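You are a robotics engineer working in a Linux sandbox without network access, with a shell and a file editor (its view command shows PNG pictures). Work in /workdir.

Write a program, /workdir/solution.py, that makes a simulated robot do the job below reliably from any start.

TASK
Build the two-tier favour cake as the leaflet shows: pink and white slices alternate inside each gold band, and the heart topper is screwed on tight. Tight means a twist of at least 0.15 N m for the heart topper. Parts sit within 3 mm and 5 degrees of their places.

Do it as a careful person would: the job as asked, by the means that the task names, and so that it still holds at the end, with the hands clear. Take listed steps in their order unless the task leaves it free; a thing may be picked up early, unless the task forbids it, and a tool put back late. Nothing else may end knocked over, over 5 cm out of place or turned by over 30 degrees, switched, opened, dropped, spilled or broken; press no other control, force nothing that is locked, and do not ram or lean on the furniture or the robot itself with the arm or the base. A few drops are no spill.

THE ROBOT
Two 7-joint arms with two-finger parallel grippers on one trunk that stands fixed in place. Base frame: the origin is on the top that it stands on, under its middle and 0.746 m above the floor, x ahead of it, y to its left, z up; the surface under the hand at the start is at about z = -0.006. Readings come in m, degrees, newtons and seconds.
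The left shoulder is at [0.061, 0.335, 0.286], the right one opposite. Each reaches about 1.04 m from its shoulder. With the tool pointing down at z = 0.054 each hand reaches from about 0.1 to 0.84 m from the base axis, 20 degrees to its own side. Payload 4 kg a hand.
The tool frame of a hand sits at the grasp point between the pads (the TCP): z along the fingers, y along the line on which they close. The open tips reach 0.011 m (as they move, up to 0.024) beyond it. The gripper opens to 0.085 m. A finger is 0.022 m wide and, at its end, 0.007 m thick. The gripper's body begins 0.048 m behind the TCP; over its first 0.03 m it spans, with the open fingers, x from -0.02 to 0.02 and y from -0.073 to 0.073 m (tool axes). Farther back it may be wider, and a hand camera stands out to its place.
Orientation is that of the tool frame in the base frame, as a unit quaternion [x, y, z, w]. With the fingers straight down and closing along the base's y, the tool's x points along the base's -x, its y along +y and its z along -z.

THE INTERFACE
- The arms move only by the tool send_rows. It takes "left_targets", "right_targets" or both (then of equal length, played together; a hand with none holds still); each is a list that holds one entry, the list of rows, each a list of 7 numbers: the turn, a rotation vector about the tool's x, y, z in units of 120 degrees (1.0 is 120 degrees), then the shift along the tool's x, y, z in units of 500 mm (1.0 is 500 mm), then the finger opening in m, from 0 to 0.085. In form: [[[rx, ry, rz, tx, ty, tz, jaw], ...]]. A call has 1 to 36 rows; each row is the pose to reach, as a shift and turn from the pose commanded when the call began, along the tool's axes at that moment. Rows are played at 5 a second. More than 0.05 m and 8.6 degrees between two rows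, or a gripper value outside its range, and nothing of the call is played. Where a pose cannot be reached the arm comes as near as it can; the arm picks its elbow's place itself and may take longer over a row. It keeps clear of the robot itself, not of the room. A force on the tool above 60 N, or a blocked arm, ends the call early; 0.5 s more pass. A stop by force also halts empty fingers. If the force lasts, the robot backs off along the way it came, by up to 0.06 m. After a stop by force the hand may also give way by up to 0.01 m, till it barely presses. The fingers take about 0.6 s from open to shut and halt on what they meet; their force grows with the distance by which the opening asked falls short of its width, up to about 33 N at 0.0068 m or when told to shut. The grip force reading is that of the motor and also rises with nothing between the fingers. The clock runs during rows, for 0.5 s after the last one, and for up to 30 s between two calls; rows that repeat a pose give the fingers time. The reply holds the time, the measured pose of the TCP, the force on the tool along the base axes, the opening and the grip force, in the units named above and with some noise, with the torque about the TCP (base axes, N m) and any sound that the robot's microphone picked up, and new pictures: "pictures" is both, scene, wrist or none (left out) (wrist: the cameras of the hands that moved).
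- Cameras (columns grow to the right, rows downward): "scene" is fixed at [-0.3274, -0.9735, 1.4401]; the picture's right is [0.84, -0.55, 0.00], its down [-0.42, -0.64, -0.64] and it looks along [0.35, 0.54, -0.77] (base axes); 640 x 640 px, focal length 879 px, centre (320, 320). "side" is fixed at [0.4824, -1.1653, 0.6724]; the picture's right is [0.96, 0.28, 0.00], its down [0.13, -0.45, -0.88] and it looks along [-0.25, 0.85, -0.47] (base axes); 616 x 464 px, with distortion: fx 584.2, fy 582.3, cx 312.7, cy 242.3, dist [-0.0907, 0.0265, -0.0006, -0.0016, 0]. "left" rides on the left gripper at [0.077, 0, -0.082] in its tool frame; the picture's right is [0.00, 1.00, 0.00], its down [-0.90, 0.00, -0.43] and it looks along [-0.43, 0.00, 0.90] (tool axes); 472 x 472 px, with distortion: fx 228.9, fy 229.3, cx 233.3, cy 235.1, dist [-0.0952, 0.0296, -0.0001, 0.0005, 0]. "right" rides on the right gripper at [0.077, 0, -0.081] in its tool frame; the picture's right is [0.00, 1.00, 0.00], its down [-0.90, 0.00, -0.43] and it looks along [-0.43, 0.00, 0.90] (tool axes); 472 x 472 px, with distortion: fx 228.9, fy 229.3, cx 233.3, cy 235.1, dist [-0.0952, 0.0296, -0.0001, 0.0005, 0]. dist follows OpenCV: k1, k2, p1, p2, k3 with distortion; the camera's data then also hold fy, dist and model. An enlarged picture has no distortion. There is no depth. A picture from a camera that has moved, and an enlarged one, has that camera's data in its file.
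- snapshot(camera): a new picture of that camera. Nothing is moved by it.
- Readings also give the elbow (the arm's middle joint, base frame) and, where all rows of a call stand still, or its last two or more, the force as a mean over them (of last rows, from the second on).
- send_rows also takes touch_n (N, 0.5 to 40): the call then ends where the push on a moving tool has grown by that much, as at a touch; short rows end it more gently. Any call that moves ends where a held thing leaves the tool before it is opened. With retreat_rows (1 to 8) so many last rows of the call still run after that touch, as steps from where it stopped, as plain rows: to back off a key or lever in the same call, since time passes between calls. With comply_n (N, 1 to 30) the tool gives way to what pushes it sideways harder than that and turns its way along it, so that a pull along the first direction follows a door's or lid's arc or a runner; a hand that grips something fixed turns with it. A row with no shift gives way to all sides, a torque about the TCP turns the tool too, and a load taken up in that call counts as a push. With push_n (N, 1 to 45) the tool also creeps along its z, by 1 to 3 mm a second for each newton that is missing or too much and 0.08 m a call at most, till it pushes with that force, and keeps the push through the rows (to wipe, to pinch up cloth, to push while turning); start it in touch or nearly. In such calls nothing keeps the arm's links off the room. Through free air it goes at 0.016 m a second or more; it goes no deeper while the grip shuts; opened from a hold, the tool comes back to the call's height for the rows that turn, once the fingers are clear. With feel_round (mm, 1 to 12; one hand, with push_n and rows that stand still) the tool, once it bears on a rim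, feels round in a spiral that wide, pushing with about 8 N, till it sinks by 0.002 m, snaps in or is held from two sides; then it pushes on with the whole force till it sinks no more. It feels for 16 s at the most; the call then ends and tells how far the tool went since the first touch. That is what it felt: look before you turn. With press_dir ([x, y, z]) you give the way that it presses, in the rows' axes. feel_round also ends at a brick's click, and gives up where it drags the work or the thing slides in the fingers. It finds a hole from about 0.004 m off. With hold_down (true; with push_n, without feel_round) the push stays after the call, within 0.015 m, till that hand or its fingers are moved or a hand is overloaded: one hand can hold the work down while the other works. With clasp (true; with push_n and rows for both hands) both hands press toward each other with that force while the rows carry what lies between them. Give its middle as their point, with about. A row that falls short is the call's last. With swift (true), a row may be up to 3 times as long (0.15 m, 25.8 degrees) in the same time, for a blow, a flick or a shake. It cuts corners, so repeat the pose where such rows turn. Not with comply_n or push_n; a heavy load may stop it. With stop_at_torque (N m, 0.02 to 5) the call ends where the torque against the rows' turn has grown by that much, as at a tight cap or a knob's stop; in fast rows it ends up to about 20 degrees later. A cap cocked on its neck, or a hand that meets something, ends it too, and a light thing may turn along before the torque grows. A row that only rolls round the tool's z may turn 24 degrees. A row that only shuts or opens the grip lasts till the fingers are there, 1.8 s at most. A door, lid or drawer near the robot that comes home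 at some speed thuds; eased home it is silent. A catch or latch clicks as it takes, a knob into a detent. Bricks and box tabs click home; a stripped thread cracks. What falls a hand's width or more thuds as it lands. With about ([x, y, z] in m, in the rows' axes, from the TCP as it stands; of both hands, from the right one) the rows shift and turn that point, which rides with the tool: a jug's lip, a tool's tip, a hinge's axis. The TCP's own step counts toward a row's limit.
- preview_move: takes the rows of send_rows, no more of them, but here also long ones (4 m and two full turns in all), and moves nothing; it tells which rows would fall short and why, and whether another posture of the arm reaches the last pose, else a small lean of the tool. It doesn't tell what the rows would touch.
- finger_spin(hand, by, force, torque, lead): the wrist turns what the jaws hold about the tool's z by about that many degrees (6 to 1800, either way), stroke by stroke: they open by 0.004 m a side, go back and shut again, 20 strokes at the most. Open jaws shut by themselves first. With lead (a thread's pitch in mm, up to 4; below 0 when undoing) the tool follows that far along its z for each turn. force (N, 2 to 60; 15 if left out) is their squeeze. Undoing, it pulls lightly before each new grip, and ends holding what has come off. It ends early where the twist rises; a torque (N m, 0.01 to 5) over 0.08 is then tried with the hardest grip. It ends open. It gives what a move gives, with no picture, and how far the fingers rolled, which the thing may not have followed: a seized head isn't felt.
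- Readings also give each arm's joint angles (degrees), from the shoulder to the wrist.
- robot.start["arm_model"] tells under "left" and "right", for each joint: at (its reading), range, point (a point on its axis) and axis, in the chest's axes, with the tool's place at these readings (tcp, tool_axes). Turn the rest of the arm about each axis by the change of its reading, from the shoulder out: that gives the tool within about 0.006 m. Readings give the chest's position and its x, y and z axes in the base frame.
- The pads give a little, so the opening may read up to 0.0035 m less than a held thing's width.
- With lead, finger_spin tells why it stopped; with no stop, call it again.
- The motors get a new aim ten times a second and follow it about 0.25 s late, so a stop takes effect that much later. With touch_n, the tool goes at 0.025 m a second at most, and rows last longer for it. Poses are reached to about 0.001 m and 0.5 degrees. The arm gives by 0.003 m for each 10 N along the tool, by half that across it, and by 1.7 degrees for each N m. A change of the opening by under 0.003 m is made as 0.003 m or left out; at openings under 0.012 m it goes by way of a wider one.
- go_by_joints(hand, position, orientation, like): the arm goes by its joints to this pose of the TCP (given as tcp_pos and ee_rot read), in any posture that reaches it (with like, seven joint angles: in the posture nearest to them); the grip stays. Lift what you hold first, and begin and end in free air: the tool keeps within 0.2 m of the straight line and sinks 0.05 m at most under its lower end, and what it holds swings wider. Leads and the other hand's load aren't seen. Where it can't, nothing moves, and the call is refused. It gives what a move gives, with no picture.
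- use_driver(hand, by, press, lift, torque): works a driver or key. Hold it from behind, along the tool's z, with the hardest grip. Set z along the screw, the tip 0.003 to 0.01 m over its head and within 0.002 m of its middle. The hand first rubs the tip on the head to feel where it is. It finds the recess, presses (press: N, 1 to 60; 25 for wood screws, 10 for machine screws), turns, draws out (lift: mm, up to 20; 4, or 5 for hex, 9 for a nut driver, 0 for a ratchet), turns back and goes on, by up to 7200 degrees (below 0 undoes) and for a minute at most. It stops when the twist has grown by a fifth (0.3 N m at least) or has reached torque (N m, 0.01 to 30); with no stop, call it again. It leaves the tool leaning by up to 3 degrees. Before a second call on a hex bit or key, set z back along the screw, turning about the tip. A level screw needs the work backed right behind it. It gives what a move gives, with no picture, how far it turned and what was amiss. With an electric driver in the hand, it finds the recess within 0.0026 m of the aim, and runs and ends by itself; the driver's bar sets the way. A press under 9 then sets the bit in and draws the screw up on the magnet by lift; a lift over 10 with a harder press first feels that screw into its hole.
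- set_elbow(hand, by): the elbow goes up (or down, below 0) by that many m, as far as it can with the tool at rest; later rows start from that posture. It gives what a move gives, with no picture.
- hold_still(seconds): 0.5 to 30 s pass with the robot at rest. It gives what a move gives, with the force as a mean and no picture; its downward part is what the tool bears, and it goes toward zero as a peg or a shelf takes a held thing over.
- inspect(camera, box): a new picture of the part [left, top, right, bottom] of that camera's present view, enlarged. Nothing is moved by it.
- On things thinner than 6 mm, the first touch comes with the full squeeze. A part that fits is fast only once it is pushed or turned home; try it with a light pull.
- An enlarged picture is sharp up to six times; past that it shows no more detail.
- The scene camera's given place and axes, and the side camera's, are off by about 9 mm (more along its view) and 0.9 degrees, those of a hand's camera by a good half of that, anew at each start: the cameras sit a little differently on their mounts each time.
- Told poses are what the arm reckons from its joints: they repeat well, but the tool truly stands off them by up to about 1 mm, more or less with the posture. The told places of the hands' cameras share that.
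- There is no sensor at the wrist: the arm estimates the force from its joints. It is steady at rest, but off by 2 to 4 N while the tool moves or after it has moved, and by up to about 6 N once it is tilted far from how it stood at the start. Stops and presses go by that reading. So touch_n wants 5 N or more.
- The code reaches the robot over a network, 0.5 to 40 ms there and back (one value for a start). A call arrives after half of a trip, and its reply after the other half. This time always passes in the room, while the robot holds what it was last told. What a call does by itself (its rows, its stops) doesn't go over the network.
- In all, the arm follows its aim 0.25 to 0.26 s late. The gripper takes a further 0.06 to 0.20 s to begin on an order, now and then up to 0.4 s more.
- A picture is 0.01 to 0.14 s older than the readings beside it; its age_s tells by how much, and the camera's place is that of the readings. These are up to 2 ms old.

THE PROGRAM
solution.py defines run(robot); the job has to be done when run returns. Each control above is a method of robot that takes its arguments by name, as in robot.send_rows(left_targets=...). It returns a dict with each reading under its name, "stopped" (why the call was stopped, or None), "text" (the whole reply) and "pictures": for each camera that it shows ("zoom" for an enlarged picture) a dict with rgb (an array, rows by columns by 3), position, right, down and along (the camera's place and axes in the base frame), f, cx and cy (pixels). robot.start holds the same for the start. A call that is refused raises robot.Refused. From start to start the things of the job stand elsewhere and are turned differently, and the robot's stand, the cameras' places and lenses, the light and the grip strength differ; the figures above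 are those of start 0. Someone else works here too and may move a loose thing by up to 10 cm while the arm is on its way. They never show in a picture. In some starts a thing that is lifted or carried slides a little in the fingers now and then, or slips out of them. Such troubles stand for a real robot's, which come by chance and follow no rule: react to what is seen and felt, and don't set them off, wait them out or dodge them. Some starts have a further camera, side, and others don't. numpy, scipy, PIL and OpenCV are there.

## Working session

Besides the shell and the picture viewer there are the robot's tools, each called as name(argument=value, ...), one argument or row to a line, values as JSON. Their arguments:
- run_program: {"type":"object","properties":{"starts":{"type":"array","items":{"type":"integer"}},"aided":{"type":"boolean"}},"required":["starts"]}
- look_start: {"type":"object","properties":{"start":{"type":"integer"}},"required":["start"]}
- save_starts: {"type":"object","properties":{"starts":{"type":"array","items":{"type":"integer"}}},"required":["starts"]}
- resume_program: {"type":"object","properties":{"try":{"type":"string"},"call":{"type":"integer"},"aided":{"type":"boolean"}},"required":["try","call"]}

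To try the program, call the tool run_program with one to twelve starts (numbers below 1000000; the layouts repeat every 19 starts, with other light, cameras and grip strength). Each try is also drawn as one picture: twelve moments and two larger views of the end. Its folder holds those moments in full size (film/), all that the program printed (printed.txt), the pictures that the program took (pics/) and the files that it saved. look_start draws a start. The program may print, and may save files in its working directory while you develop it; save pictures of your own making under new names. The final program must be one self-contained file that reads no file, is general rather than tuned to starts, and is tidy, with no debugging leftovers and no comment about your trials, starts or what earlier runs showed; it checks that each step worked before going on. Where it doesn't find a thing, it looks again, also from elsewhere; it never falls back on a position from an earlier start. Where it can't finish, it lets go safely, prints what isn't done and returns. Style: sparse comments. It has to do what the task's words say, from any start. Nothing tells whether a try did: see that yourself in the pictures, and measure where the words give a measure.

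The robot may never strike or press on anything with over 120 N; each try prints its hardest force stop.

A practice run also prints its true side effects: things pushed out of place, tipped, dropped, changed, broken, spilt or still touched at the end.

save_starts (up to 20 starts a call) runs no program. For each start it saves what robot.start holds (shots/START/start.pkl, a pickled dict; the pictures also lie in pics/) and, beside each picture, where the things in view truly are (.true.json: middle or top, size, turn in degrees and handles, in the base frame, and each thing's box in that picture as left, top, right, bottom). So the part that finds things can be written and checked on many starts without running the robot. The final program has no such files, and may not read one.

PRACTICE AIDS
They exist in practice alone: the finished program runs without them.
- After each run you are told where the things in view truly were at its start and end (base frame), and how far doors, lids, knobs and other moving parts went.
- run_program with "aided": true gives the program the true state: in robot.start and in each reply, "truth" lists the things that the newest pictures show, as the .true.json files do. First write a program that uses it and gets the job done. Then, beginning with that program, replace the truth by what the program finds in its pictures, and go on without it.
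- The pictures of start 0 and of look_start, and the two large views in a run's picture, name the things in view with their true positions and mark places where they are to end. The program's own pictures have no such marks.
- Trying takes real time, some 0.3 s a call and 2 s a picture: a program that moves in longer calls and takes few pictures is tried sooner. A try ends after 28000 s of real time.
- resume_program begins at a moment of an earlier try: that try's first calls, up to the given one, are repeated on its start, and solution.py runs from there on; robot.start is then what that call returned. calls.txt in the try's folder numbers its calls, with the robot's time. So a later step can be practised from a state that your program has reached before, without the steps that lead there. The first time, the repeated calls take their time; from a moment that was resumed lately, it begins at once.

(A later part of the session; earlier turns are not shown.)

```bash
cd /workdir/dev && cat src/c_arm.py src/d_plan.py
```

```text
# ---------------------------------------------------------------- arms

OPEN = 85 * MM
WRIST = (0, 0, -0.31)
UPPER_ARM = 0.421
REST_JOINTS = [-55, 12, -10, 95, 0, 73, 45]
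TIGHTEST_FOLD = 0.26  # from the wrist to the shoulder
NO_FLIP = 0.35  # from the wrist to an elbow straight over the shoulder, where the arm may flip round


class Trouble(Exception):
    """A step that did not work."""


def tool_pose(point, facing, tilt=0.0):
    """Fingers down and the camera side toward facing; a tilt leans the wrist away from that side."""
    return shift(*point) @ spin(facing - np.pi) @ pose(rot=(0, np.pi + tilt, 0))


def from_above(tool):
    return tool[2, 2] < -0.52 and abs(tool[2, 1]) < 0.3


def raised(T, by):
    return shift(z=by) @ T


def between(A, B, step, turn=8 * DEG):
    """Poses on the straight way from A to B, without A."""
    D = inv(A) @ B
    count = int(max(np.linalg.norm(D[:3, 3]) / step, np.linalg.norm(rotvec(D)) / turn)) + 1
    return [A @ pose(D[:3, 3] * k / count, rotvec(D) * k / count) for k in range(1, count + 1)]


class Arm:
    def __init__(self, robot, name):
        self.robot, self.name, self.side = robot, name, 1 if name == "left" else -1
        start, model = robot.start, robot.start["arm_model"][name]
        self.shoulder = np.add(model["point"][1], start["chest position"])
        self.note(start)
        self.aim = self.T
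        self.lens = start["pictures"][name]
        tool = pose(self.T[:3, 3], Rotation.from_matrix(np.transpose(model["tool_axes"])).as_rotvec())
        self.mount = inv(tool) @ camera_pose(self.lens)
        self.eye, self.table, self.opening = np.eye(4), -6 * MM, OPEN
        self.rest = tool_pose((0.33, 0.6 * self.side, 0.3), 0)

    def note(self, reply):
        self.reply = reply
        self.T = pose(self.reading("tcp_pos"), Rotation.from_quat(self.reading("ee_rot")).as_rotvec())
        self.width = float(self.reading("grip_width"))

    def reading(self, name):
        return np.array(self.reply[f"{self.name}_{name}"])

    def polar(self, T):
        """Distance and bearing of a tool pose from the shoulder, and the wrist's twist there."""
        x, y = T[:2, 3] - self.shoulder[:2]
        bearing = np.arctan2(y, x)
        near = -self.side * self.reading("joint angles")[6] * DEG if T is self.aim else 0.0
        return np.array([np.hypot(x, y), bearing, near + wrap(heading(T) - bearing - near)])

    def route(self, A, B, height):
        """Up from A, round the shoulder at that height without winding the wrist past its end, and down to B."""
        a, b = self.polar(A), self.polar(B)
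        upright = [shift(z=-T[2, 3]) @ spin(-heading(T)) @ shift(*-T[:2, 3]) @ T for T in (A, B)]
        tilt = rotvec(inv(upright[0]) @ upright[1])
        z0, z1 = max(A[2, 3], height), max(B[2, 3], height)
        count = 2 + int(np.abs(b - a) @ (12, 6, 1.6))
        path = []
        for k in np.linspace(0, 1, count):
            radius, bearing, twist = a + k * (b - a)
            x, y = self.shoulder[:2] + radius * np.array([np.cos(bearing), np.sin(bearing)])
            T = shift(x, y, z0 + k * (z1 - z0)) @ spin(bearing + twist) @ upright[0] @ pose(rot=k * tilt)
            out, across, z = apply(spin(-bearing), apply(T, WRIST) - self.shoulder)
            cramped = max(TIGHTEST_FOLD ** 2 - z ** 2, NO_FLIP ** 2 - (UPPER_ARM - z) ** 2) - across ** 2
            wider = max(np.sqrt(cramped) - out, 0) if cramped > 0 and 0 < k < 1 else 0
            path.append(shift(wider * np.cos(bearing), wider * np.sin(bearing)) @ T)
        return path + [B]

    def rows(self, start, path):
        rows, last = [], np.zeros(3)
        for D in (inv(start) @ T for T in path):
            turn = rotvec(D)
            last = min(turn, turn - 2 * np.pi * unit(turn + 1e-12), key=lambda t: np.linalg.norm(t - last))
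            rows.append([float(v) for v in (*last / (120 * DEG), *D[:3, 3] / 0.5, self.opening)])
        return {f"{self.name}_targets": [rows]}

    def reaches(self, path):
        return "fall short" not in self.robot.preview_move(**self.rows(self.aim, path))["text"]

    def strain(self, T):
        """How awkward a tool pose is for this arm; 10 or more if it is out of the question."""
        wrist = apply(T, WRIST) - self.shoulder
        x, y, z = apply(T, ((0.097, 0, -0.082), (-0.055, 0, -0.082), (0, 0.076, -0.05), (0, -0.076, -0.05))).T
        excess = [(abs(self.polar(T)[2]) / DEG - 120) / 17,
                  (TIGHTEST_FOLD + 0.01 - np.linalg.norm(wrist)) / 0.008,
                  (np.linalg.norm(wrist) - 0.6) / 0.035,
                  (NO_FLIP + 0.03 - np.linalg.norm(wrist - UPPER_ARM * UP)) / 0.03,
                  (-self.side * T[1, 3] - 0.02) / 0.12,
                  ((x - 0.35 * z - np.maximum(abs(y) - 0.3, 0)).max() - 0.46) / 0.035,  # the leaflet stands ahead
                  (0.095 - np.hypot(x - self.shoulder[0], abs(y) - abs(self.shoulder[1])).min()) / 0.005,
                  (0.12 - T[0, 3]) / 0.05]
        return (np.maximum(excess, 0) ** 2).sum()

    def flipped(self):
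        return abs(self.reading("joint angles")[0] + self.side * self.polar(self.T)[1] / DEG) > 100

    def lift_elbow(self):
        """Brings the elbow back toward the upright plane through shoulder and wrist."""
        across = unit(np.cross(UP, apply(self.T, WRIST) - self.shoulder))
        if abs((self.reading("elbow") - self.shoulder) @ across) > 0.07:
            with suppress(self.robot.Refused):
                self.note(self.robot.set_elbow(hand=self.name, by=0.3))
                self.aim = self.T

    def unwind(self):
        """Goes to rest, and there into the plain posture."""
        self.play(self.route(self.aim, self.rest, self.rest[2, 3]), step=0.03)
        with suppress(self.robot.Refused):
            self.note(self.robot.go_by_joints(hand=self.name, position=self.rest[:3, 3].tolist(), like=REST_JOINTS,
                                              orientation=Rotation.from_matrix(self.rest[:3, :3]).as_quat().tolist()))
            self.aim = self.T

    def play(self, path, step=0.04, turn=8 * DEG, rest=1, **options):
        """Follows the path; returns why it was stopped on the way, if it was."""
        poses = [T for A, B in zip([self.aim] + path, path) for T in between(A, B, step, turn)] + path[-1:] * rest
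        while poses:
            far = [i for i, T in enumerate(poses) if np.linalg.norm(rotvec(inv(self.aim) @ T)) > 160 * DEG]
            count = min(far + [36, len(poses)])
            self.note(self.robot.send_rows(**self.rows(self.aim, poses[:count]), **options))
            if self.reply["stopped"]:
                self.aim = self.T
                return self.reply["stopped"]
            self.aim, poses = poses[count - 1], poses[count:]
        # The joints stick a little, so one reading is only partly trusted to show a lasting offset.
        error = inv(self.aim) @ self.T
        trust = 0.4 if np.linalg.norm(error[:3, 3]) < 2.5 * MM else 0.9
        self.aim = self.aim @ pose(trust * error[:3, 3], 0.4 * rotvec(error))
        return None

    def expect(self, goal, stop):
        if stop or np.linalg.norm(self.T[:3, 3] - goal[:3, 3]) > 6 * MM:
            self.aim = self.T
            raise Trouble(f"the {self.name} hand did not get there ({stop or 'out of reach'})")

    def move(self, *path, **options):
        self.expect(path[-1], self.play(list(path), **options))

    def ease(self, goal, step, force):
        """Goes there gently, and on after a touch as long as that gains way; tells how much is left."""
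        left = np.inf
        for _ in range(5):
            if not self.play([goal], step=step, touch_n=force):
                return 0.0
            left, before = np.linalg.norm(self.T[:3, 3] - goal[:3, 3]), left
            if left < 2 * MM or left > before - 1 * MM:
                break
        return left

    def set_jaws(self, opening):
        self.opening = float(np.clip(opening, 0, OPEN))
        self.note(self.robot.send_rows(**self.rows(self.aim, [self.aim] * 2)))

    def view(self):
        return View(self.robot.snapshot(camera=self.name)["pictures"][self.name], self.mount, self.eye, self.width)

    def zoom(self, *parts, margin=8 * MM):
        """An enlarged view that holds these parts."""
        wide = View(self.lens, self.mount, self.eye, self.width)
        wide.tool = self.T
        wide.aim(self.mount @ self.eye)
        points = np.vstack([apply(p.T, p.kind.shape.cloud) for p in parts])
        uv = np.clip(wide.project(points), 0, wide.size)
        half = min(max(np.ptp(uv, axis=0).max() / 2 + margin * wide.scale(points.mean(0)), 40), wide.size.min() / 2)
        middle = np.clip((uv.min(0) + uv.max(0)) / 2, half, wide.size - half)
        reply = self.robot.inspect(camera=self.name, box=[int(v) for v in (*middle - half, *middle + half)])
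        return View(reply["pictures"]["zoom"], self.mount, self.eye, self.width)


# ---------------------------------------------------------------- grips

@dataclass
class Handle:
    """Where a kind of part is taken: its width there, how low the pads may go, and how far aside."""
    width: float
    floor: float
    tilts: tuple
    facings: tuple = (0,)
    aside: float = 0.0
    cost: float = 0.0


TILTS = (0, -10, 10, -18, 18, -27, 27, -36, 36, -45, 45, -54, 54, -72, 72, -90, 90)
ROSE_FACINGS = tuple(np.arange(16) * 22.5)
HANDLES = {
    LARGE_SLICE: [Handle(18.6 * MM, 45 * MM, TILTS, ROSE_FACINGS)],
    SMALL_SLICE: [Handle(16 * MM, 35 * MM, TILTS, ROSE_FACINGS)],
    LONG_PILLAR: [Handle(23 * MM, 45 * MM, TILTS)],
    SHORT_PILLAR: [Handle(23 * MM, 15 * MM, TILTS)],
    PLATE: [Handle(23 * MM, 10.5 * MM, TILTS[:7])],
    LARGE_BAND: [Handle(2 * MM, 7.5 * MM, TILTS[:5], (0, 180), LARGE_BAND.radius)],
    SMALL_BAND: [Handle(2 * MM, 5 * MM, TILTS[:11], (0, 180), SMALL_BAND.radius)],
    TOPPER: [Handle(6 * MM, 26 * MM, TILTS, (0, 180)), Handle(34 * MM, 28 * MM, TILTS[1:], (90, 270), cost=1),
             Handle(26 * MM, 2.5 * MM, TILTS[11:], (45, 67, 90, 112, 135, 225, 247, 270, 292, 315))],
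}
ROOM_TO_TAKE = 11 * MM
ROOM_TO_LEAVE = 5 * MM


@dataclass(eq=False)
class Grip:
    G: np.ndarray  # the tool in the part's frame
    width: float
    tilt: float
    cost: float


@cache
def grips(kind):
    """The hand tilts about the pad's lowest corner, which moves in under the handle as it does."""
    found = []
    for handle in HANDLES[kind]:
        for facing, tilt in product(np.radians(handle.facings), np.radians(handle.tilts)):
            corner, inward = np.sign(tilt) * 11 * MM, 11.5 * MM * abs(tilt)
            if kind not in SLICES and 40 * DEG < abs(tilt):  # so that the tips clear the table when the part lies
                inward = min(inward, (20 - 22 * np.cos(tilt)) * MM)
            G = (tool_pose((0, handle.aside, handle.floor), facing) @ shift(x=np.sign(tilt) * inward - corner)
                 @ pose(rot=(0, tilt, 0)) @ shift(corner, 0, -tip_reach(handle.width)))
            cost = handle.cost + min((tilt / (25 * DEG)) ** 2, 4)
            if kind in SLICES:
                G = shift(x=3 * MM * np.cos(facing) ** 2 * max(1 - abs(tilt) / (30 * DEG), 0)) @ G
                cost += 2.5 * np.sin(facing) ** 2 + 0.5 * (np.cos(facing) < 0)
            found.append(Grip(G, handle.width, tilt, cost))
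    return found


def cloud_of(parts):
    return np.vstack([np.zeros((0, 3))] + [apply(p.T, p.kind.shape.cloud) for p in parts])


def clearance(solids, T, cloud):
    """The gap between solids, held at pose T, and a cloud of points."""
    near = cloud[np.linalg.norm(cloud[:, :2] - T[:2, 3], axis=1) < 0.2]
    return solids.distance(apply(inv(T), near)).min() if len(near) else 1.0


@cache
def hand_solids(opening):
    return Solids([(hand_shape(opening), np.eye(4))])


def alike_poses(part):
    """The poses that put a part in the very same space."""
    poses = [part.T]
    if part.kind in PILLARS and part.lies():
        poses.append(part.T @ pose((0, 0, part.kind.height), (np.pi, 0, 0)))
    return poses if part.kind.period else [T @ spin(a) for T in poses for a in np.arange(24) * 15 * DEG]


@dataclass
class Plan:
    cost: float
    arm: Arm
    grip: Grip
    part: Part
    start: np.ndarray
    goal: np.ndarray
```

```bash
cd /workdir/dev && sed -n 1,340p src/e_job.py
```

```text
# ---------------------------------------------------------------- the job

LOOKOUTS = (((0.30, 0.38, 0.25), -90, 0), ((0.40, 0.22, 0.24), -165, 10), ((0.32, 0.06, 0.24), -135, -5),
            ((0.24, 0.08, 0.26), 0, -5), ((0.28, 0.32, 0.26), 10, 0), ((0.33, 0.18, 0.26), 80, 15))
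STOCK = {(BOARD, "white"): 1, (LONG_PILLAR, "white"): 1, (LARGE_BAND, "gold"): 1, (LARGE_SLICE, "pink"): 4,
         (LARGE_SLICE, "white"): 4, (PLATE, "white"): 1, (SHORT_PILLAR, "pink"): 1, (SMALL_BAND, "gold"): 1,
         (SMALL_SLICE, "pink"): 3, (SMALL_SLICE, "white"): 3, (TOPPER, "red"): 1}
STEPS = (LONG_PILLAR, LARGE_BAND, LARGE_SLICE, PLATE, SHORT_PILLAR, SMALL_BAND, SMALL_SLICE, TOPPER)
SEAT_HEIGHT = dict(zip(STEPS, np.array([17, 13.5, 17, 83, 106, 87, 90, 142]) * MM))
HOVER = 70 * MM
CLEAR_OF_HEART = 48 * MM
SNUG = 0.3  # N m; well over what is asked, as the reading wanders
HOPELESS = 14
PATIENCE = 9


class Job:
    def __init__(self, robot):
        self.robot = robot
        self.arms = Arm(robot, "left"), Arm(robot, "right")
        self.loose, self.cake, self.area, self.tried = [], [], None, Counter()
        self.held, self.H, self.held_width, self.came_from = None, np.eye(4), 0.0, []
        self.cake_lost, self.tight, self.tries, self.flaws = False, False, 0, []

    # ---- what is where

    def others(self, *parts):
        return [p for p in self.loose + self.cake if p not in parts]

    def built(self, kind):
        return [p for p in self.cake if p.kind is kind]

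    def lacking(self, kind, colour):
        return STOCK[kind, colour] - sum(p.kind is kind and p.colour == colour for p in self.others())

    def adopt(self, parts):
        """Takes the parts into account; where that makes one too many, the least certain goes."""
        for part in sorted(parts, key=lambda p: -p.match):
            group = self.cake if part.kind is BOARD else self.loose
            if not any(overlap(part, p) for p in self.others()):
                group.append(part)
                if self.lacking(part.kind, part.colour) < 0:
                    group.remove(min((p for p in group if str(p) == str(part)), key=lambda p: p.match - 0.05 * (p is part)))

    def refresh(self, view):
        """Forgets the loose parts that are no longer where they were, and looks for all that is lacking."""
        for part in list(self.loose):
            if apart(part.T, view.T) < 0.25:
                match, shown = fit([view], [replace(part)], self.others(part), freedom(part, 2, 0.5), (3, 2, 1.5))
                if shown > 0.7 and match < 0.45:
                    self.loose.remove(part)
        kinds = {kind for kind, colour in STOCK if self.lacking(kind, colour)} | {p.kind for p in self.loose if p.match < 0.8}
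        self.adopt(detect(view, self.arm.table, [k for k in KINDS if k in kinds], self.others()))

    def look_from(self, lookout, higher=0.0):
        (x, y, z), facing, tilt = lookout
        self.arm.opening = OPEN
        self.travel(tool_pose((x, self.arm.side * y, z + higher), self.arm.side * facing * DEG, tilt * DEG))
        return self.arm.view()

    def survey(self):
        for arm in self.arms:
            self.use(arm)
            views = []
            for higher in (0, 0.03):
                views += [self.look_from(lookout, higher) for lookout in LOOKOUTS]
                arm.eye, table, parts, agreement = calibrate(views, arm.mount, arm.table)
                if agreement > 0.6:
                    break
            if agreement < 0.45:
                raise Trouble(f"the {arm.name} camera could not be calibrated")
            self.set_level(table - arm.table)
            arm.table = table
            self.adopt([p for p in parts if p.match > 0.7])
            for view in views:
                self.refresh(view)
        self.search(0.03)
        if not self.cake:
            raise Trouble("no cake board is in sight")
        self.area = cv2.convexHull(cloud_of(self.others())[:, :2].astype(np.float32))
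        for arm in self.arms:
            self.use(arm)
            self.feel_level()

    def feel_level(self):
        """Touches the board, as pictures hardly tell a lower table from a camera that sits higher."""
        arm, board = self.arm, self.cake[0]
        bearing, arm.opening = arm.polar(board.T)[1], 15 * MM
        point = board.T[:3, 3] + apply(spin(bearing), (72 * MM, 0, BOARD.height + tip_reach(arm.opening)))
        self.travel(tool_pose(point + 10 * MM * UP, bearing))
        for _ in range(3):
            touched = arm.play([tool_pose(point - 7 * MM * UP, bearing)], step=1 * MM, touch_n=6)
            error = arm.T[2, 3] - point[2]
            if touched and abs(error) < 5 * MM:
                arm.eye = inv(arm.mount) @ shift(z=-error) @ arm.mount @ arm.eye
                arm.table += error
                self.set_level(error)
                break
        arm.move(raised(arm.aim, 10 * MM))

    def search(self, higher=0.0):
        """Looks round till every part is accounted for; doubtful finds count only if nothing better turns up."""
        doubtful = []
        for arm, lookout in product(sorted(self.arms, key=lambda a: a is not self.arm), LOOKOUTS):
            if self.cake_lost or any(self.lacking(*sort) for sort in STOCK):
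                self.use(arm)
                view = self.look_from(lookout, higher)
                self.cake_lost = self.cake_lost and self.place_cake(view, afresh=True) < 0.5
                self.refresh(view)
                for sort in STOCK if self.area is not None else ():
                    doubtful += self.strays(view, *sort) if self.lacking(*sort) else []
                self.adopt([p for p in doubtful if p.match > 0.9 and self.lacking(p.kind, p.colour)])
        self.adopt([p for p in doubtful if p.match > 0.7 and self.lacking(p.kind, p.colour)])

    def strays(self, view, kind, colour):
        """What may be a lacking part, toppled on the table or astray on the cake, each checked in an enlarged view."""
        table, known = self.arm.table, self.others()
        if ways_to_lie(kind):
            found = detect_lying(view, table, kind, colour, known, self.area)
        else:
            found = detect_leaning(view, table, kind, colour, known)
        if kind is self.undone()[0]:
            seats = [raised(T, 4 * MM * (kind is TOPPER)) for T in self.free_seats(kind, colour)]
            above = detect(view, seats[0][2, 3], [kind], known, hints=seats if kind.period else seats[:1])
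            found += [p for p in above if self.on_cake(p.T)]
        for part in found:
            part.match, _ = fit([self.arm.zoom(part)], [part], known, freedom(part, 2, 0.5), (2, 1.5, 1, 1))
        return found

    def on_cake(self, T):
        return apart(T, self.cake[0].T) < BOARD.radius - 10 * MM

    def set_level(self, by):
        for part in self.others():
            part.T = raised(part.T, by)

    def measure(self, part, reach=3, rise=0.8):
        """Finds a resting part exactly, in an enlarged view."""
        view, trials = self.arm.zoom(part), [replace(part), replace(part)]
        for trial, (reach, rise) in zip(trials, ((reach, rise), (1.2, 0.1))):
            trial.match, _ = fit([view], [trial], self.others(part), freedom(part, reach, rise),
                                 np.minimum(reach, (reach, reach, 2, 1.5, 1, 1)))
        best = trials[bool(trials[1].match > trials[0].match + 0.1)]
        if best.match < 0.5:
            if part in self.loose:
                self.loose.remove(part)
            raise Trouble(f"the {part} is not where it was")
        part.T = best.T

    def measure_held(self):
        """Finds how the part sits in the hand now; tells whether it has slid."""
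        part = self.held
        if not self.holding():
            raise Trouble(f"the {part} has slipped out")
        part.T = self.arm.T @ self.H
        view = self.arm.zoom(part, margin=12 * MM)
        best = fit_held(view, replace(part, T=view.tool @ self.H), self.cake if part.kind in BANDS else [])
        if best.match < 0.55:
            raise Trouble(f"the {part} sits badly in the hand")
        slide = inv(view.tool @ self.H) @ best.T
        part.T, self.H = best.T, inv(view.tool) @ best.T
        return np.linalg.norm(slide[:3, 3]) > 1.8 * MM or np.linalg.norm(rotvec(slide)) > 1.8 * DEG

    def bring(self, T):
        """Carries the held part to T, and sees that it is there."""
        self.travel(self.carrying(T))
        for _ in range(3):
            if not self.measure_held():
                break
            self.arm.move(self.carrying(T), step=6 * MM, turn=3 * DEG)

    def place_cake(self, view, afresh=False):
        """Fits all that is built to the view, from where it stood or from wherever the view suggests."""
        board, table = self.cake[0], self.arm.table
        spots, fits = [board.T], []
        for kind, level in ((BOARD, 0), (LARGE_BAND, SEAT_HEIGHT[LARGE_BAND])):
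            if afresh and self.built(kind):
                spots += guesses(view, kind, table + level, table_colour(view, table))
        for spot in spots:
            cake = [replace(p, T=shift(*np.r_[spot[:2, 3], table] - board.T[:3, 3]) @ p.T) for p in self.cake]
            hiding = [p for p in cake if p.kind.period] + self.loose + [self.held] * bool(self.held)
            match, shown = fit([view], [p for p in cake if not p.kind.period], hiding, freedom(board, 3, 0.1),
                               (4, 4, 3, 2, 1.5, 1, 1))
            if spot is board.T or match > max(fits[0][0] + 0.15, 0.5) and shown > 0.08:
                fits.append((match, cake[0].T[:3, 3] - board.T[:3, 3]))
        match, moved = max(fits, key=lambda f: f[0])
        for part in self.cake:
            part.T = shift(*moved) @ part.T
        return match

    def measure_cake(self, kinds):
        """Finds the cake exactly, and then its built parts of these kinds."""
        view = self.arm.zoom(*self.cake)
        matches = [self.place_cake(view)]
        for part in (p for p in self.cake if p.kind in kinds):
            hiding = self.others(part) + [self.held] * bool(self.held)
            matches.append(fit([view], [part], hiding, freedom(part, 0.7, 0.1), (1.5, 1.5, 1, 1))[0] - 0.1)
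        if max(matches) < 0.5:
            self.cake_lost = self.place_cake(self.arm.view(), afresh=True) < 0.5
            raise Trouble("the board is not where it was")

    def holding(self):
        return self.held is not None and self.arm.width > 0.4 * self.held_width

    def seat(self, kind, turn):
        """Where a part belongs on the cake, turned that way about the rod."""
        upper = kind in (SMALL_BAND, SMALL_SLICE)
        guides = self.built(PLATE if upper else BOARD)
        if kind in SLICES:
            guides += self.built(SMALL_BAND if upper else LARGE_BAND)
        x, y = np.mean([p.T[:2, 3] for p in guides], axis=0)
        T = shift(x, y, self.cake[0].T[2, 3] + SEAT_HEIGHT[kind]) @ spin(turn)
        return T @ shift(x=kind.rose_at + 0.4 * MM) if kind in SLICES else T

    def free_seats(self, kind, colour):
        if kind not in SLICES:
            return [self.seat(kind, a) for a in np.arange(24) * 15 * DEG]
        count = 2 * STOCK[kind, colour]
        seats = [self.seat(kind, k * 2 * np.pi / count) for k in range(colour == "white", count, 2)]
        return [T for T in seats if all(apart(T, p.T) > 15 * MM for p in self.built(kind))]

    def free_spots(self, part, goals, rest=np.eye(4)):
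        """Poses on the table at which a part may wait for a better grip: those from which the goals are handiest."""
        others, solids = self.others(part), Solids([(part.kind.shape, rest)])
        cloud, places = cloud_of(others), []
        for x, y in product(np.arange(0.14, 0.41, 0.02), np.arange(-0.44, 0.45, 0.02)):
            T = shift(x, y, self.arm.table)
            room = cv2.pointPolygonTest(self.area, (x, y), True) - part.kind.radius - 10 * MM
            if room > 0 and not any(overlap(replace(part, T=T), p) for p in others):
                gap = min(clearance(solids, T @ spin(a), cloud) for a in np.arange(8) * 45 * DEG)
                strain = min(arm.strain(tool_pose((x, y, 0.1), arm.polar(T)[1])) for arm in self.arms)
                places += [(strain + apart(T, part.T) - 30 * min(gap, 40 * MM), T)] * bool(gap > 6 * MM)
        chosen = []
        for _, T in sorted(places, key=lambda place: place[0]):
            chosen += [T] * all(apart(T, other) > 50 * MM for other in chosen)
        spots = [T @ spin(a) @ rest for T in chosen[:6] for a in np.arange(12) * 30 * DEG]
        efforts = np.round([self.effort(replace(part, T=T), goals) for T in spots], 1)
        return [spots[i] for i in np.argsort(efforts, kind="stable")[:30] if efforts[i] < HOPELESS] or spots

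    # ---- moving

    def switch(self, arm):
        self.set_level(arm.table - self.arm.table)
        self.arm = arm

    def park(self, arm):
        if apart(arm.aim, arm.rest) > 0.02:
            self.switch(arm)
            self.travel(arm.rest)

    def use(self, arm):
        self.park(self.arms[arm is self.arms[0]])
        self.switch(arm)
        arm.unwind() if arm.flipped() else arm.lift_elbow()

    def travel(self, goal):
        """Goes there; if the arm flips round on the way, it is set right and goes once more."""
        arm, step = self.arm, 0.03 if self.held else 0.045
        stop = arm.play(self.way_to(goal), step=step, rest=2)
        if not stop and arm.flipped() and abs(arm.reading("joint angles")[0]) > 140:
            arm.aim = arm.T
            arm.unwind()
            stop = arm.play(self.way_to(goal), step=step, rest=2)
        arm.expect(goal, stop)

    def way_to(self, goal):
        """A path over the top of everything, and no higher."""
        arm, load = self.arm, [(self.held.kind.shape, self.H)] if self.held else []
        placed = [(hand_shape(round(w, 3)), np.eye(4)) for w in (arm.width, max(arm.width, arm.opening))] + load
        body = np.vstack([apply(T, shape.cloud) for shape, T in placed])
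        hang = -min((body @ T[2, :3]).min() for T in (arm.aim, goal))
        solids, cloud = Solids(placed), cloud_of(self.others())
        for height in arm.table + hang + np.arange(80 if self.cake else 180, 215, 12) * MM:
            path = arm.route(arm.aim, goal, height)
            tall = cloud[cloud[:, 2] > height - hang - 15 * MM]
            if all(clearance(solids, T, tall) > 14 * MM for A, B in zip(path, path[1:-1])
                   for T in [A] + between(A, B, 0.015)):
                break
        return path

    def options(self, part, goals):
        """The ways to take a part to one of the goals that leave the fingers room, easiest first."""
        kind, plans = part.kind, []
        cloud, starts = cloud_of(self.others(part)), alike_poses(part)
        to_cake = self.on_cake(goals[0])
        carry = goals[0][2, 3] + HOVER if kind in SLICES or not to_cake else self.arm.table + ROD_TOP + 15 * MM

        def ends(arm, grip, poses, room):
            """The poses at which the hand fits with that grip, each with the strain of it."""
            tools = [(T @ grip.G, T) for T in poses]
            strains = [(max(arm.strain(raised(tool, z)) for z in (0, max(carry - T[2, 3], HOVER))), tool, T)
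                       for tool, T in tools if from_above(tool)]
            fitting = ((strain, T) for strain, tool, T in sorted(strains, key=lambda s: s[0])
                       if strain < 10 and self.fits(grip.width + room, tool, cloud))
            return list(islice(fitting, 4))

        # Grips are looked at from the cheapest on, and only as far as plans are asked for.
        ways = [(grip.cost + 0.2 * (arm is not self.arm) + 0.4 * self.tried[arm, grip], arm, grip)
                for arm, grip in product(self.arms, grips(kind)) if not (kind is TOPPER and to_cake and grip.tilt)]
        for cost, arm, grip in sorted(ways, key=lambda way: way[0]) + [(np.inf, None, None)]:
            plans.sort(key=lambda plan: plan.cost)
            while plans and plans[0].cost <= min(cost, HOPELESS):
                yield plans.pop(0)
            if takes := arm and ends(arm, grip, starts, ROOM_TO_TAKE):
                plans += [Plan(cost + a + b, arm, grip, part, start, goal)
                          for (a, start), (b, goal) in product(takes, ends(arm, grip, goals, ROOM_TO_LEAVE))]

    def fits(self, opening, tool, cloud, gap=1.5 * MM):
        """Whether the hand keeps clear of the table, of these points and of what stands round the work."""
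        opening, table = round(opening, 3), self.arm.table
        low = [p[:2].tolist() for p in apply(tool, ((0.097, 0, -0.11), (-0.055, 0, -0.11))) if p[2] < table + 0.085]
        return (from_above(tool) and apply(tool, hand_shape(opening).cloud)[:, 2].min() > table + gap
                and all(cv2.pointPolygonTest(self.area, xy, True) > -10 * MM for xy in low)
                and clearance(hand_solids(opening), tool, cloud) > gap)

    def effort(self, part, goals):
        return next((plan.cost for plan in self.options(part, goals)), HOPELESS)

    def plan(self, part, goals):
        """The easiest of these ways that the arm confirms it can reach."""
        beyond, table = set(), self.arm.table
        for plan in self.options(part, goals):
            arm, take, leave = plan.arm, plan.start @ plan.grip.G, plan.goal @ plan.grip.G
            ends = [(arm, plan.grip, id(T)) for T in (plan.start, plan.goal)]
            if len(beyond) > 20:
                break
            if beyond.isdisjoint(ends):
                if arm is not self.arm or not beyond:
                    self.use(arm)
                there = arm.route(arm.aim, take, take[2, 3] + HOVER)
                if arm.reaches(there + arm.route(take, leave, 0.2)):
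                    part.T, plan.goal = (raised(T, arm.table - table) for T in (plan.start, plan.goal))
                    return plan
                beyond.add(ends[arm.reaches(there)])
        return None

    def errands(self, parts):
```

```bash
cd /workdir/dev && sed -n 341,640p src/e_job.py
```

```text
        """Parts with their seats, in the order to try; slices are paired off, the most awkward pair first."""
        kind, pairs = parts[0].kind, []
        for colour in {p.colour for p in parts} if kind in SLICES else ():
            alike, seats = [p for p in parts if p.colour == colour], self.free_seats(kind, colour)
            costs = np.array([[self.effort(part, [seat]) for seat in seats] for part in alike])
            pairs += [(costs[i, j], alike[i], [seats[j]]) for i, j in zip(*linear_sum_assignment(costs ** 2))]
        return ([pair[1:] for pair in sorted(pairs, key=lambda pair: -pair[0])]
                + [(part, self.free_seats(kind, part.colour)) for part in parts])

    def pick(self, part, grip):
        arm = self.arm
        self.tried[arm, grip] += 1
        arm.opening = grip.width + ROOM_TO_TAKE
        self.travel(raised(part.T @ grip.G, HOVER))
        self.refresh(arm.view())
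        if part not in self.loose:
            raise Trouble(f"the {part} has been moved")
        self.measure(part, 4)
        fingertips = apply(part.T @ grip.G, [(x, 0, tip_reach(grip.width)) for x in (-11 * MM, 11 * MM)])
        across = (part.T @ grip.G)[:3, 1]
        clear = (cloud_of([part])[:, 2].max() - fingertips[:, 2].min()) * (UP - across * across[2])
        arm.move(shift(*clear + 4 * MM * UP) @ part.T @ grip.G, step=0.02, rest=2)
        self.measure(part)
        arm.move(shift(*clear) @ part.T @ grip.G, part.T @ grip.G, step=4 * MM, touch_n=8)
        arm.set_jaws(0)
        if abs(arm.width - grip.width) > 3.5 * MM:
            raise Trouble(f"the fingers missed the {part}")
        self.loose.remove(part)
        self.held, self.H, self.held_width, self.came_from = part, inv(arm.T) @ part.T, grip.width, [part.T]
        arm.move(raised(arm.aim, 30 * MM), step=8 * MM, rest=2)
        self.measure_held()

    def carrying(self, T):
        """The tool pose that puts the held part at T."""
        return T @ inv(self.H)

    def let_go(self, rise=60 * MM):
        arm, self.held = self.arm, None
        arm.set_jaws(arm.width + ROOM_TO_LEAVE)
        arm.play([raised(arm.aim, 20 * MM)], step=8 * MM, rest=0)
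        arm.opening = min(arm.width + 20 * MM, OPEN)
        arm.move(raised(arm.aim, rise - 20 * MM), step=0.02, rest=2)

    def set_down(self, T):
        """Lowers the held part the last millimetres, till it stands."""
        if self.arm.ease(self.carrying(raised(T, -0.6 * MM)), 1 * MM, 6) > 3 * MM or not self.holding():
            raise Trouble(f"the {self.held} does not go down")

    def over_rod(self, turn):
        """Brings the held part's hole just over the rod's tip; returns that pose of the part."""
        arm, kind = self.arm, self.held.kind
        lift = ROD_TOP - SEAT_HEIGHT[kind]
        over = raised(self.seat(kind, turn), lift + 15 * MM)
        lens = (self.carrying(over) @ arm.mount)[:2, 3] - over[:2, 3]
        back = min(np.linalg.norm(lens) - 35 * MM, 42 * MM)
        back += 60 * MM * (back < kind.radius + 18 * MM)
        self.travel(shift(*-back * unit(lens)) @ self.carrying(over))
        self.measure_held()
        self.measure_cake([BOARD])
        over = raised(self.seat(kind, turn), lift)
        arm.move(self.carrying(raised(over, 12 * MM)), step=0.02)
        self.measure_held()
        arm.move(self.carrying(raised(over, 3 * MM)), step=4 * MM)
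        return over

    def onto_rod(self, turn, depth):
        """Feels round till the held part slips that far over the rod; returns the offset at which it did."""
        arm, over = self.arm, self.over_rod(turn)
        for x, y in np.vstack([(0, 0), circle(0.7 * MM, 5), circle(1.5 * MM, 7), circle(2.8 * MM, 12)]):
            arm.move(self.carrying(shift(x, y, (arm.aim @ self.H)[2, 3] - over[2, 3]) @ over), step=2 * MM)
            touched = arm.play([self.carrying(shift(x, y, -depth - 4 * MM) @ over)], step=1 * MM, touch_n=6)
            if not self.holding():
                break
            if not touched or (arm.T @ self.H)[2, 3] < over[2, 3] - depth:
                return shift(x, y)
            arm.move(raised(arm.aim, 3 * MM), step=2 * MM, rest=0)
        raise Trouble(f"the {self.held} does not go onto the rod")

    def thread(self, turn):
        home = self.onto_rod(turn, THREAD_LENGTH + 3 * MM) @ self.seat(self.held.kind, turn)
        self.arm.ease(self.carrying(raised(home, 3 * MM)), 4 * MM, 8)
        self.set_down(home)

    def start_topper(self, turn):
        self.onto_rod(turn, 4 * MM)
        self.twist(np.pi, 8 * DEG, stop_at_torque=2 * SNUG)

    def twist(self, angle, pace, **options):
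        """Turns the held topper clockwise, bearing down on it so that the board stays put."""
        T = self.arm.aim @ self.H
        return self.arm.play([self.carrying(T @ spin(-angle * k / 3)) for k in (1, 2, 3)], turn=pace, rest=2, push_n=13,
                             **options)

    def take_topper(self):
        """Grips the topper on the rod, with the wrist wound back for a stroke."""
        arm, part, grip = self.arm, self.built(TOPPER)[0], grips(TOPPER)[0]
        part.T = min((part.T, part.T @ spin(np.pi)), key=lambda T: abs(arm.polar(T @ grip.G)[2] - 45 * DEG))
        if apart(arm.aim, part.T) > 10 * MM:
            arm.opening = CLEAR_OF_HEART
            self.travel(raised(part.T @ grip.G, 40 * MM))
        else:
            back = arm.polar(arm.aim)[2] - arm.polar(part.T @ grip.G)[2]
            arm.play([arm.aim @ spin(back * k / 3) for k in (1, 2, 3)], turn=16 * DEG, rest=2)
            arm.aim = arm.T
        self.measure(part)
        arm.move(part.T @ grip.G, step=4 * MM)
        arm.set_jaws(0)
        self.H = inv(arm.aim) @ part.T

    def tighten(self):
        """Turns the topper home stroke by stroke, till its twist stays well above that of the free thread."""
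        arm, part, free = self.arm, self.built(TOPPER)[0], []
        for _ in range(16):
            self.take_topper()
            free.append(arm.reading("ft_torque")[2])
            for _ in range(8):
                angle = min(arm.polar(arm.aim)[2] + 90 * DEG, np.pi)
                if self.tight or angle < 10 * DEG or not self.twist(angle, 5 * DEG, stop_at_torque=SNUG):
                    break
                felt = []
                for _ in range(4):
                    self.twist(1.3 * DEG, 1 * DEG)
                    felt.append(arm.reading("ft_torque")[2] - np.mean(free))
                self.tight = np.mean(felt[1:]) > SNUG
            part.T = arm.T @ self.H
            if self.tight:
                return self.let_go()
            arm.set_jaws(CLEAR_OF_HEART)
            free.append(arm.reading("ft_torque")[2])
        raise Trouble("the heart topper does not get tight")

    def lay_band(self, turn):
        kind = self.held.kind
        self.bring(raised(self.seat(kind, turn), 25 * MM))
        self.measure_cake([BOARD, PLATE])
        self.check_room(raised(self.seat(kind, turn), 2 * MM))
        self.arm.move(self.carrying(raised(self.seat(kind, turn), 7 * MM)), step=6 * MM)
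        self.set_down(self.seat(kind, turn))
        down = self.arm.aim  # a band that has caught on the disc drops over it when it is moved about
        self.arm.play([shift(x, y) @ down for x, y in circle(1.2 * MM, 8)] + [down], step=0.7 * MM, touch_n=12)

    def set_slice(self, turn):
        """Lowers a slice wide of its neighbours, slides it in over the band and sets it down."""
        arm, kind = self.arm, self.held.kind
        wide = shift(x=6 * MM)
        self.bring(raised(self.seat(kind, turn) @ wide, kind.height + 12 * MM))
        self.measure_cake([PLATE, SMALL_BAND] if kind is SMALL_SLICE else [BOARD, LARGE_BAND])
        seat = self.seat(kind, turn)
        self.check_room(seat)
        arm.move(self.carrying(raised(seat @ wide, kind.height + 5 * MM)), step=4 * MM)
        way = raised(seat @ wide, 19 * MM), raised(seat, 19 * MM), raised(seat, 3 * MM)
        arm.move(*map(self.carrying, way), step=3 * MM, touch_n=7, rest=0)
        self.set_down(seat)

    def check_room(self, T):
        if not self.fits(self.arm.width + ROOM_TO_LEAVE, self.carrying(T), cloud_of(self.others()), 0):
            raise Trouble(f"the fingers have no room to set the {self.held} down")

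    def mount(self, turn):
        """Puts the held part on the cake."""
        part, kind = self.held, self.held.kind
        method = (self.set_slice if kind in SLICES else self.lay_band if kind in BANDS
                  else self.start_topper if kind is TOPPER else self.thread)
        if kind is TOPPER:
            turn += 110 * DEG - self.arm.polar(self.carrying(self.seat(kind, turn)))[2]
        for tries_left in (2, 1, 0):
            try:
                method(turn)
                break
            except Trouble:
                if not (tries_left and self.holding()):
                    raise
                self.lift_clear()
        part.T = self.arm.T @ self.H if kind is TOPPER else self.seat(kind, turn)
        self.loose.append(part)
        self.let_go()
        self.measure(part, rise=0.1 if kind in SLICES else 0.8)
        if kind in BANDS:
            self.measure_cake([BOARD, PLATE])
        self.accept(part)

    def lift_clear(self):
        """Raises the hand straight up; a held part that may be on the rod, till it is off it."""
        arm = self.arm
        rise = np.clip(0.2 - arm.aim[2, 3], 10 * MM, 40 * MM)
        if self.held and apart(arm.aim @ self.H, self.cake[0].T) < 15 * MM:
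            rise = max(arm.table + ROD_TOP + 15 * MM - (arm.aim @ self.H)[2, 3], 5 * MM)
        arm.play([raised(arm.aim, rise)], step=6 * MM)

    def accept(self, part):
        """Counts a part on the cake as built if it sits in its place; else it stays loose, and so is set anew."""
        kind = part.kind
        off = inv(min(self.free_seats(kind, part.colour), key=lambda T: apart(T, part.T))) @ part.T
        aside, above = np.linalg.norm(off[:2, 3]) / MM, off[2, 3] / MM
        if kind in BANDS:
            miss = max(min(aside / 1.2, above / 1.3), aside / 2.5)
        elif kind in SLICES:
            miss = max(aside / 2.3, abs(heading(off)) / (3.5 * DEG))
        else:
            miss = max(aside / 3, above / (9 if kind is TOPPER else 4))
        if miss > 1 and (self.tries < 4 or miss > 2 or kind is TOPPER):
            return False
        self.flaws += [f"the {part} sits {aside:.1f} mm off its place"] * bool(miss > 1.3)
        self.loose.remove(part)
        self.cake.append(part)
        return True

    def put_down(self, spots):
        """Sets the held part on the table."""
        arm, part, cloud = self.arm, self.held, cloud_of(self.others())
        for _, spot in sorted(enumerate(spots), key=lambda s: arm.strain(self.carrying(s[1])) + 0.02 * s[0]):
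            tool = self.carrying(spot)
            if self.fits(arm.width + ROOM_TO_LEAVE, tool, cloud) and arm.reaches(arm.route(arm.aim, tool, 0.2)):
                break
        else:
            raise Trouble(f"there is no place to put the {part} down")
        self.travel(raised(tool, HOVER))
        with suppress(Trouble):
            self.measure_held()
        arm.play([self.carrying(raised(spot, 8 * MM))], step=5 * MM, touch_n=7)
        arm.play([self.carrying(raised(spot, -1 * MM))], step=1 * MM, touch_n=6)
        part.T = spot
        self.loose.append(part)
        self.let_go()

    def add(self, kind):
        """Puts one more part of that kind on the cake, or at least where that will be easier."""
        parts = [p for p in self.loose if p.kind is kind]
        parts = [p for p in parts if self.on_cake(p.T)] or [p for p in parts if not p.lies()] or parts
        if not parts:
            raise Trouble(f"no {kind.name} is in sight")
        if self.on_cake(parts[0].T) and self.accept(parts[0]):
            return
        for part, seats in self.errands(parts) if not parts[0].lies() else ():
            if plan := self.plan(part, seats):
                self.pick(part, plan.grip)
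                return self.mount(heading(plan.goal))
        part = parts[0]
        spots = self.free_spots(part, self.free_seats(kind, part.colour))
        plan = spots and self.plan(part, spots)
        if spots and not plan and part.lies():
            spots = self.free_spots(part, spots[:8], resting(kind, -part.T[2, :3]))
            plan = spots and self.plan(part, spots)
        if not plan:
            self.loose.remove(part)
            raise Trouble(f"the {part} cannot be reached")
        self.pick(part, plan.grip)
        self.put_down([plan.goal])

    def recover(self):
        """Frees the hand without harm."""
        arm = self.arm
        if not self.holding():
            self.held = None
            arm.set_jaws(max(arm.opening, arm.width + ROOM_TO_LEAVE))
        self.lift_clear()
        if self.held:
            self.put_down(self.free_spots(self.held, self.free_seats(self.held.kind, self.held.colour)) + self.came_from)

    def undone(self):
        """The steps still to do, in the leaflet's order."""
        short = [k for k in STEPS if len(self.built(k)) < sum(n for (kind, _), n in STOCK.items() if kind is k)]
        return short or [TOPPER] * (not self.tight)

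    def build(self):
        self.survey()
        self.finish()

    def finish(self):
        trouble, most = None, 0
        while self.undone():
            if len(self.cake) > most:
                most, self.tries, self.tried = len(self.cake), 0, Counter()
            self.tries += 1
            if self.tries > PATIENCE:
                raise Trouble(trouble or f"no grip was found for the {self.undone()[0].name}")
            try:
                if trouble:
                    self.recover()
                    self.search(self.tries % 2 * 0.03)
                self.tighten() if self.built(TOPPER) else self.add(self.undone()[0])
                trouble = None
            except Trouble as error:
                trouble = str(error)


def run(robot):
    job = Job(robot)
    try:
        job.build()
    except (Trouble, robot.Refused) as trouble:
        print(f"Stopped, because {trouble}. Not done: {', '.join(kind.name for kind in job.undone())}.")
        with suppress(Trouble, robot.Refused):
            job.recover()
    with suppress(Trouble, robot.Refused):
        job.park(job.arm)
    for flaw in job.flaws:
        print(f"Not right: {flaw}.")
```

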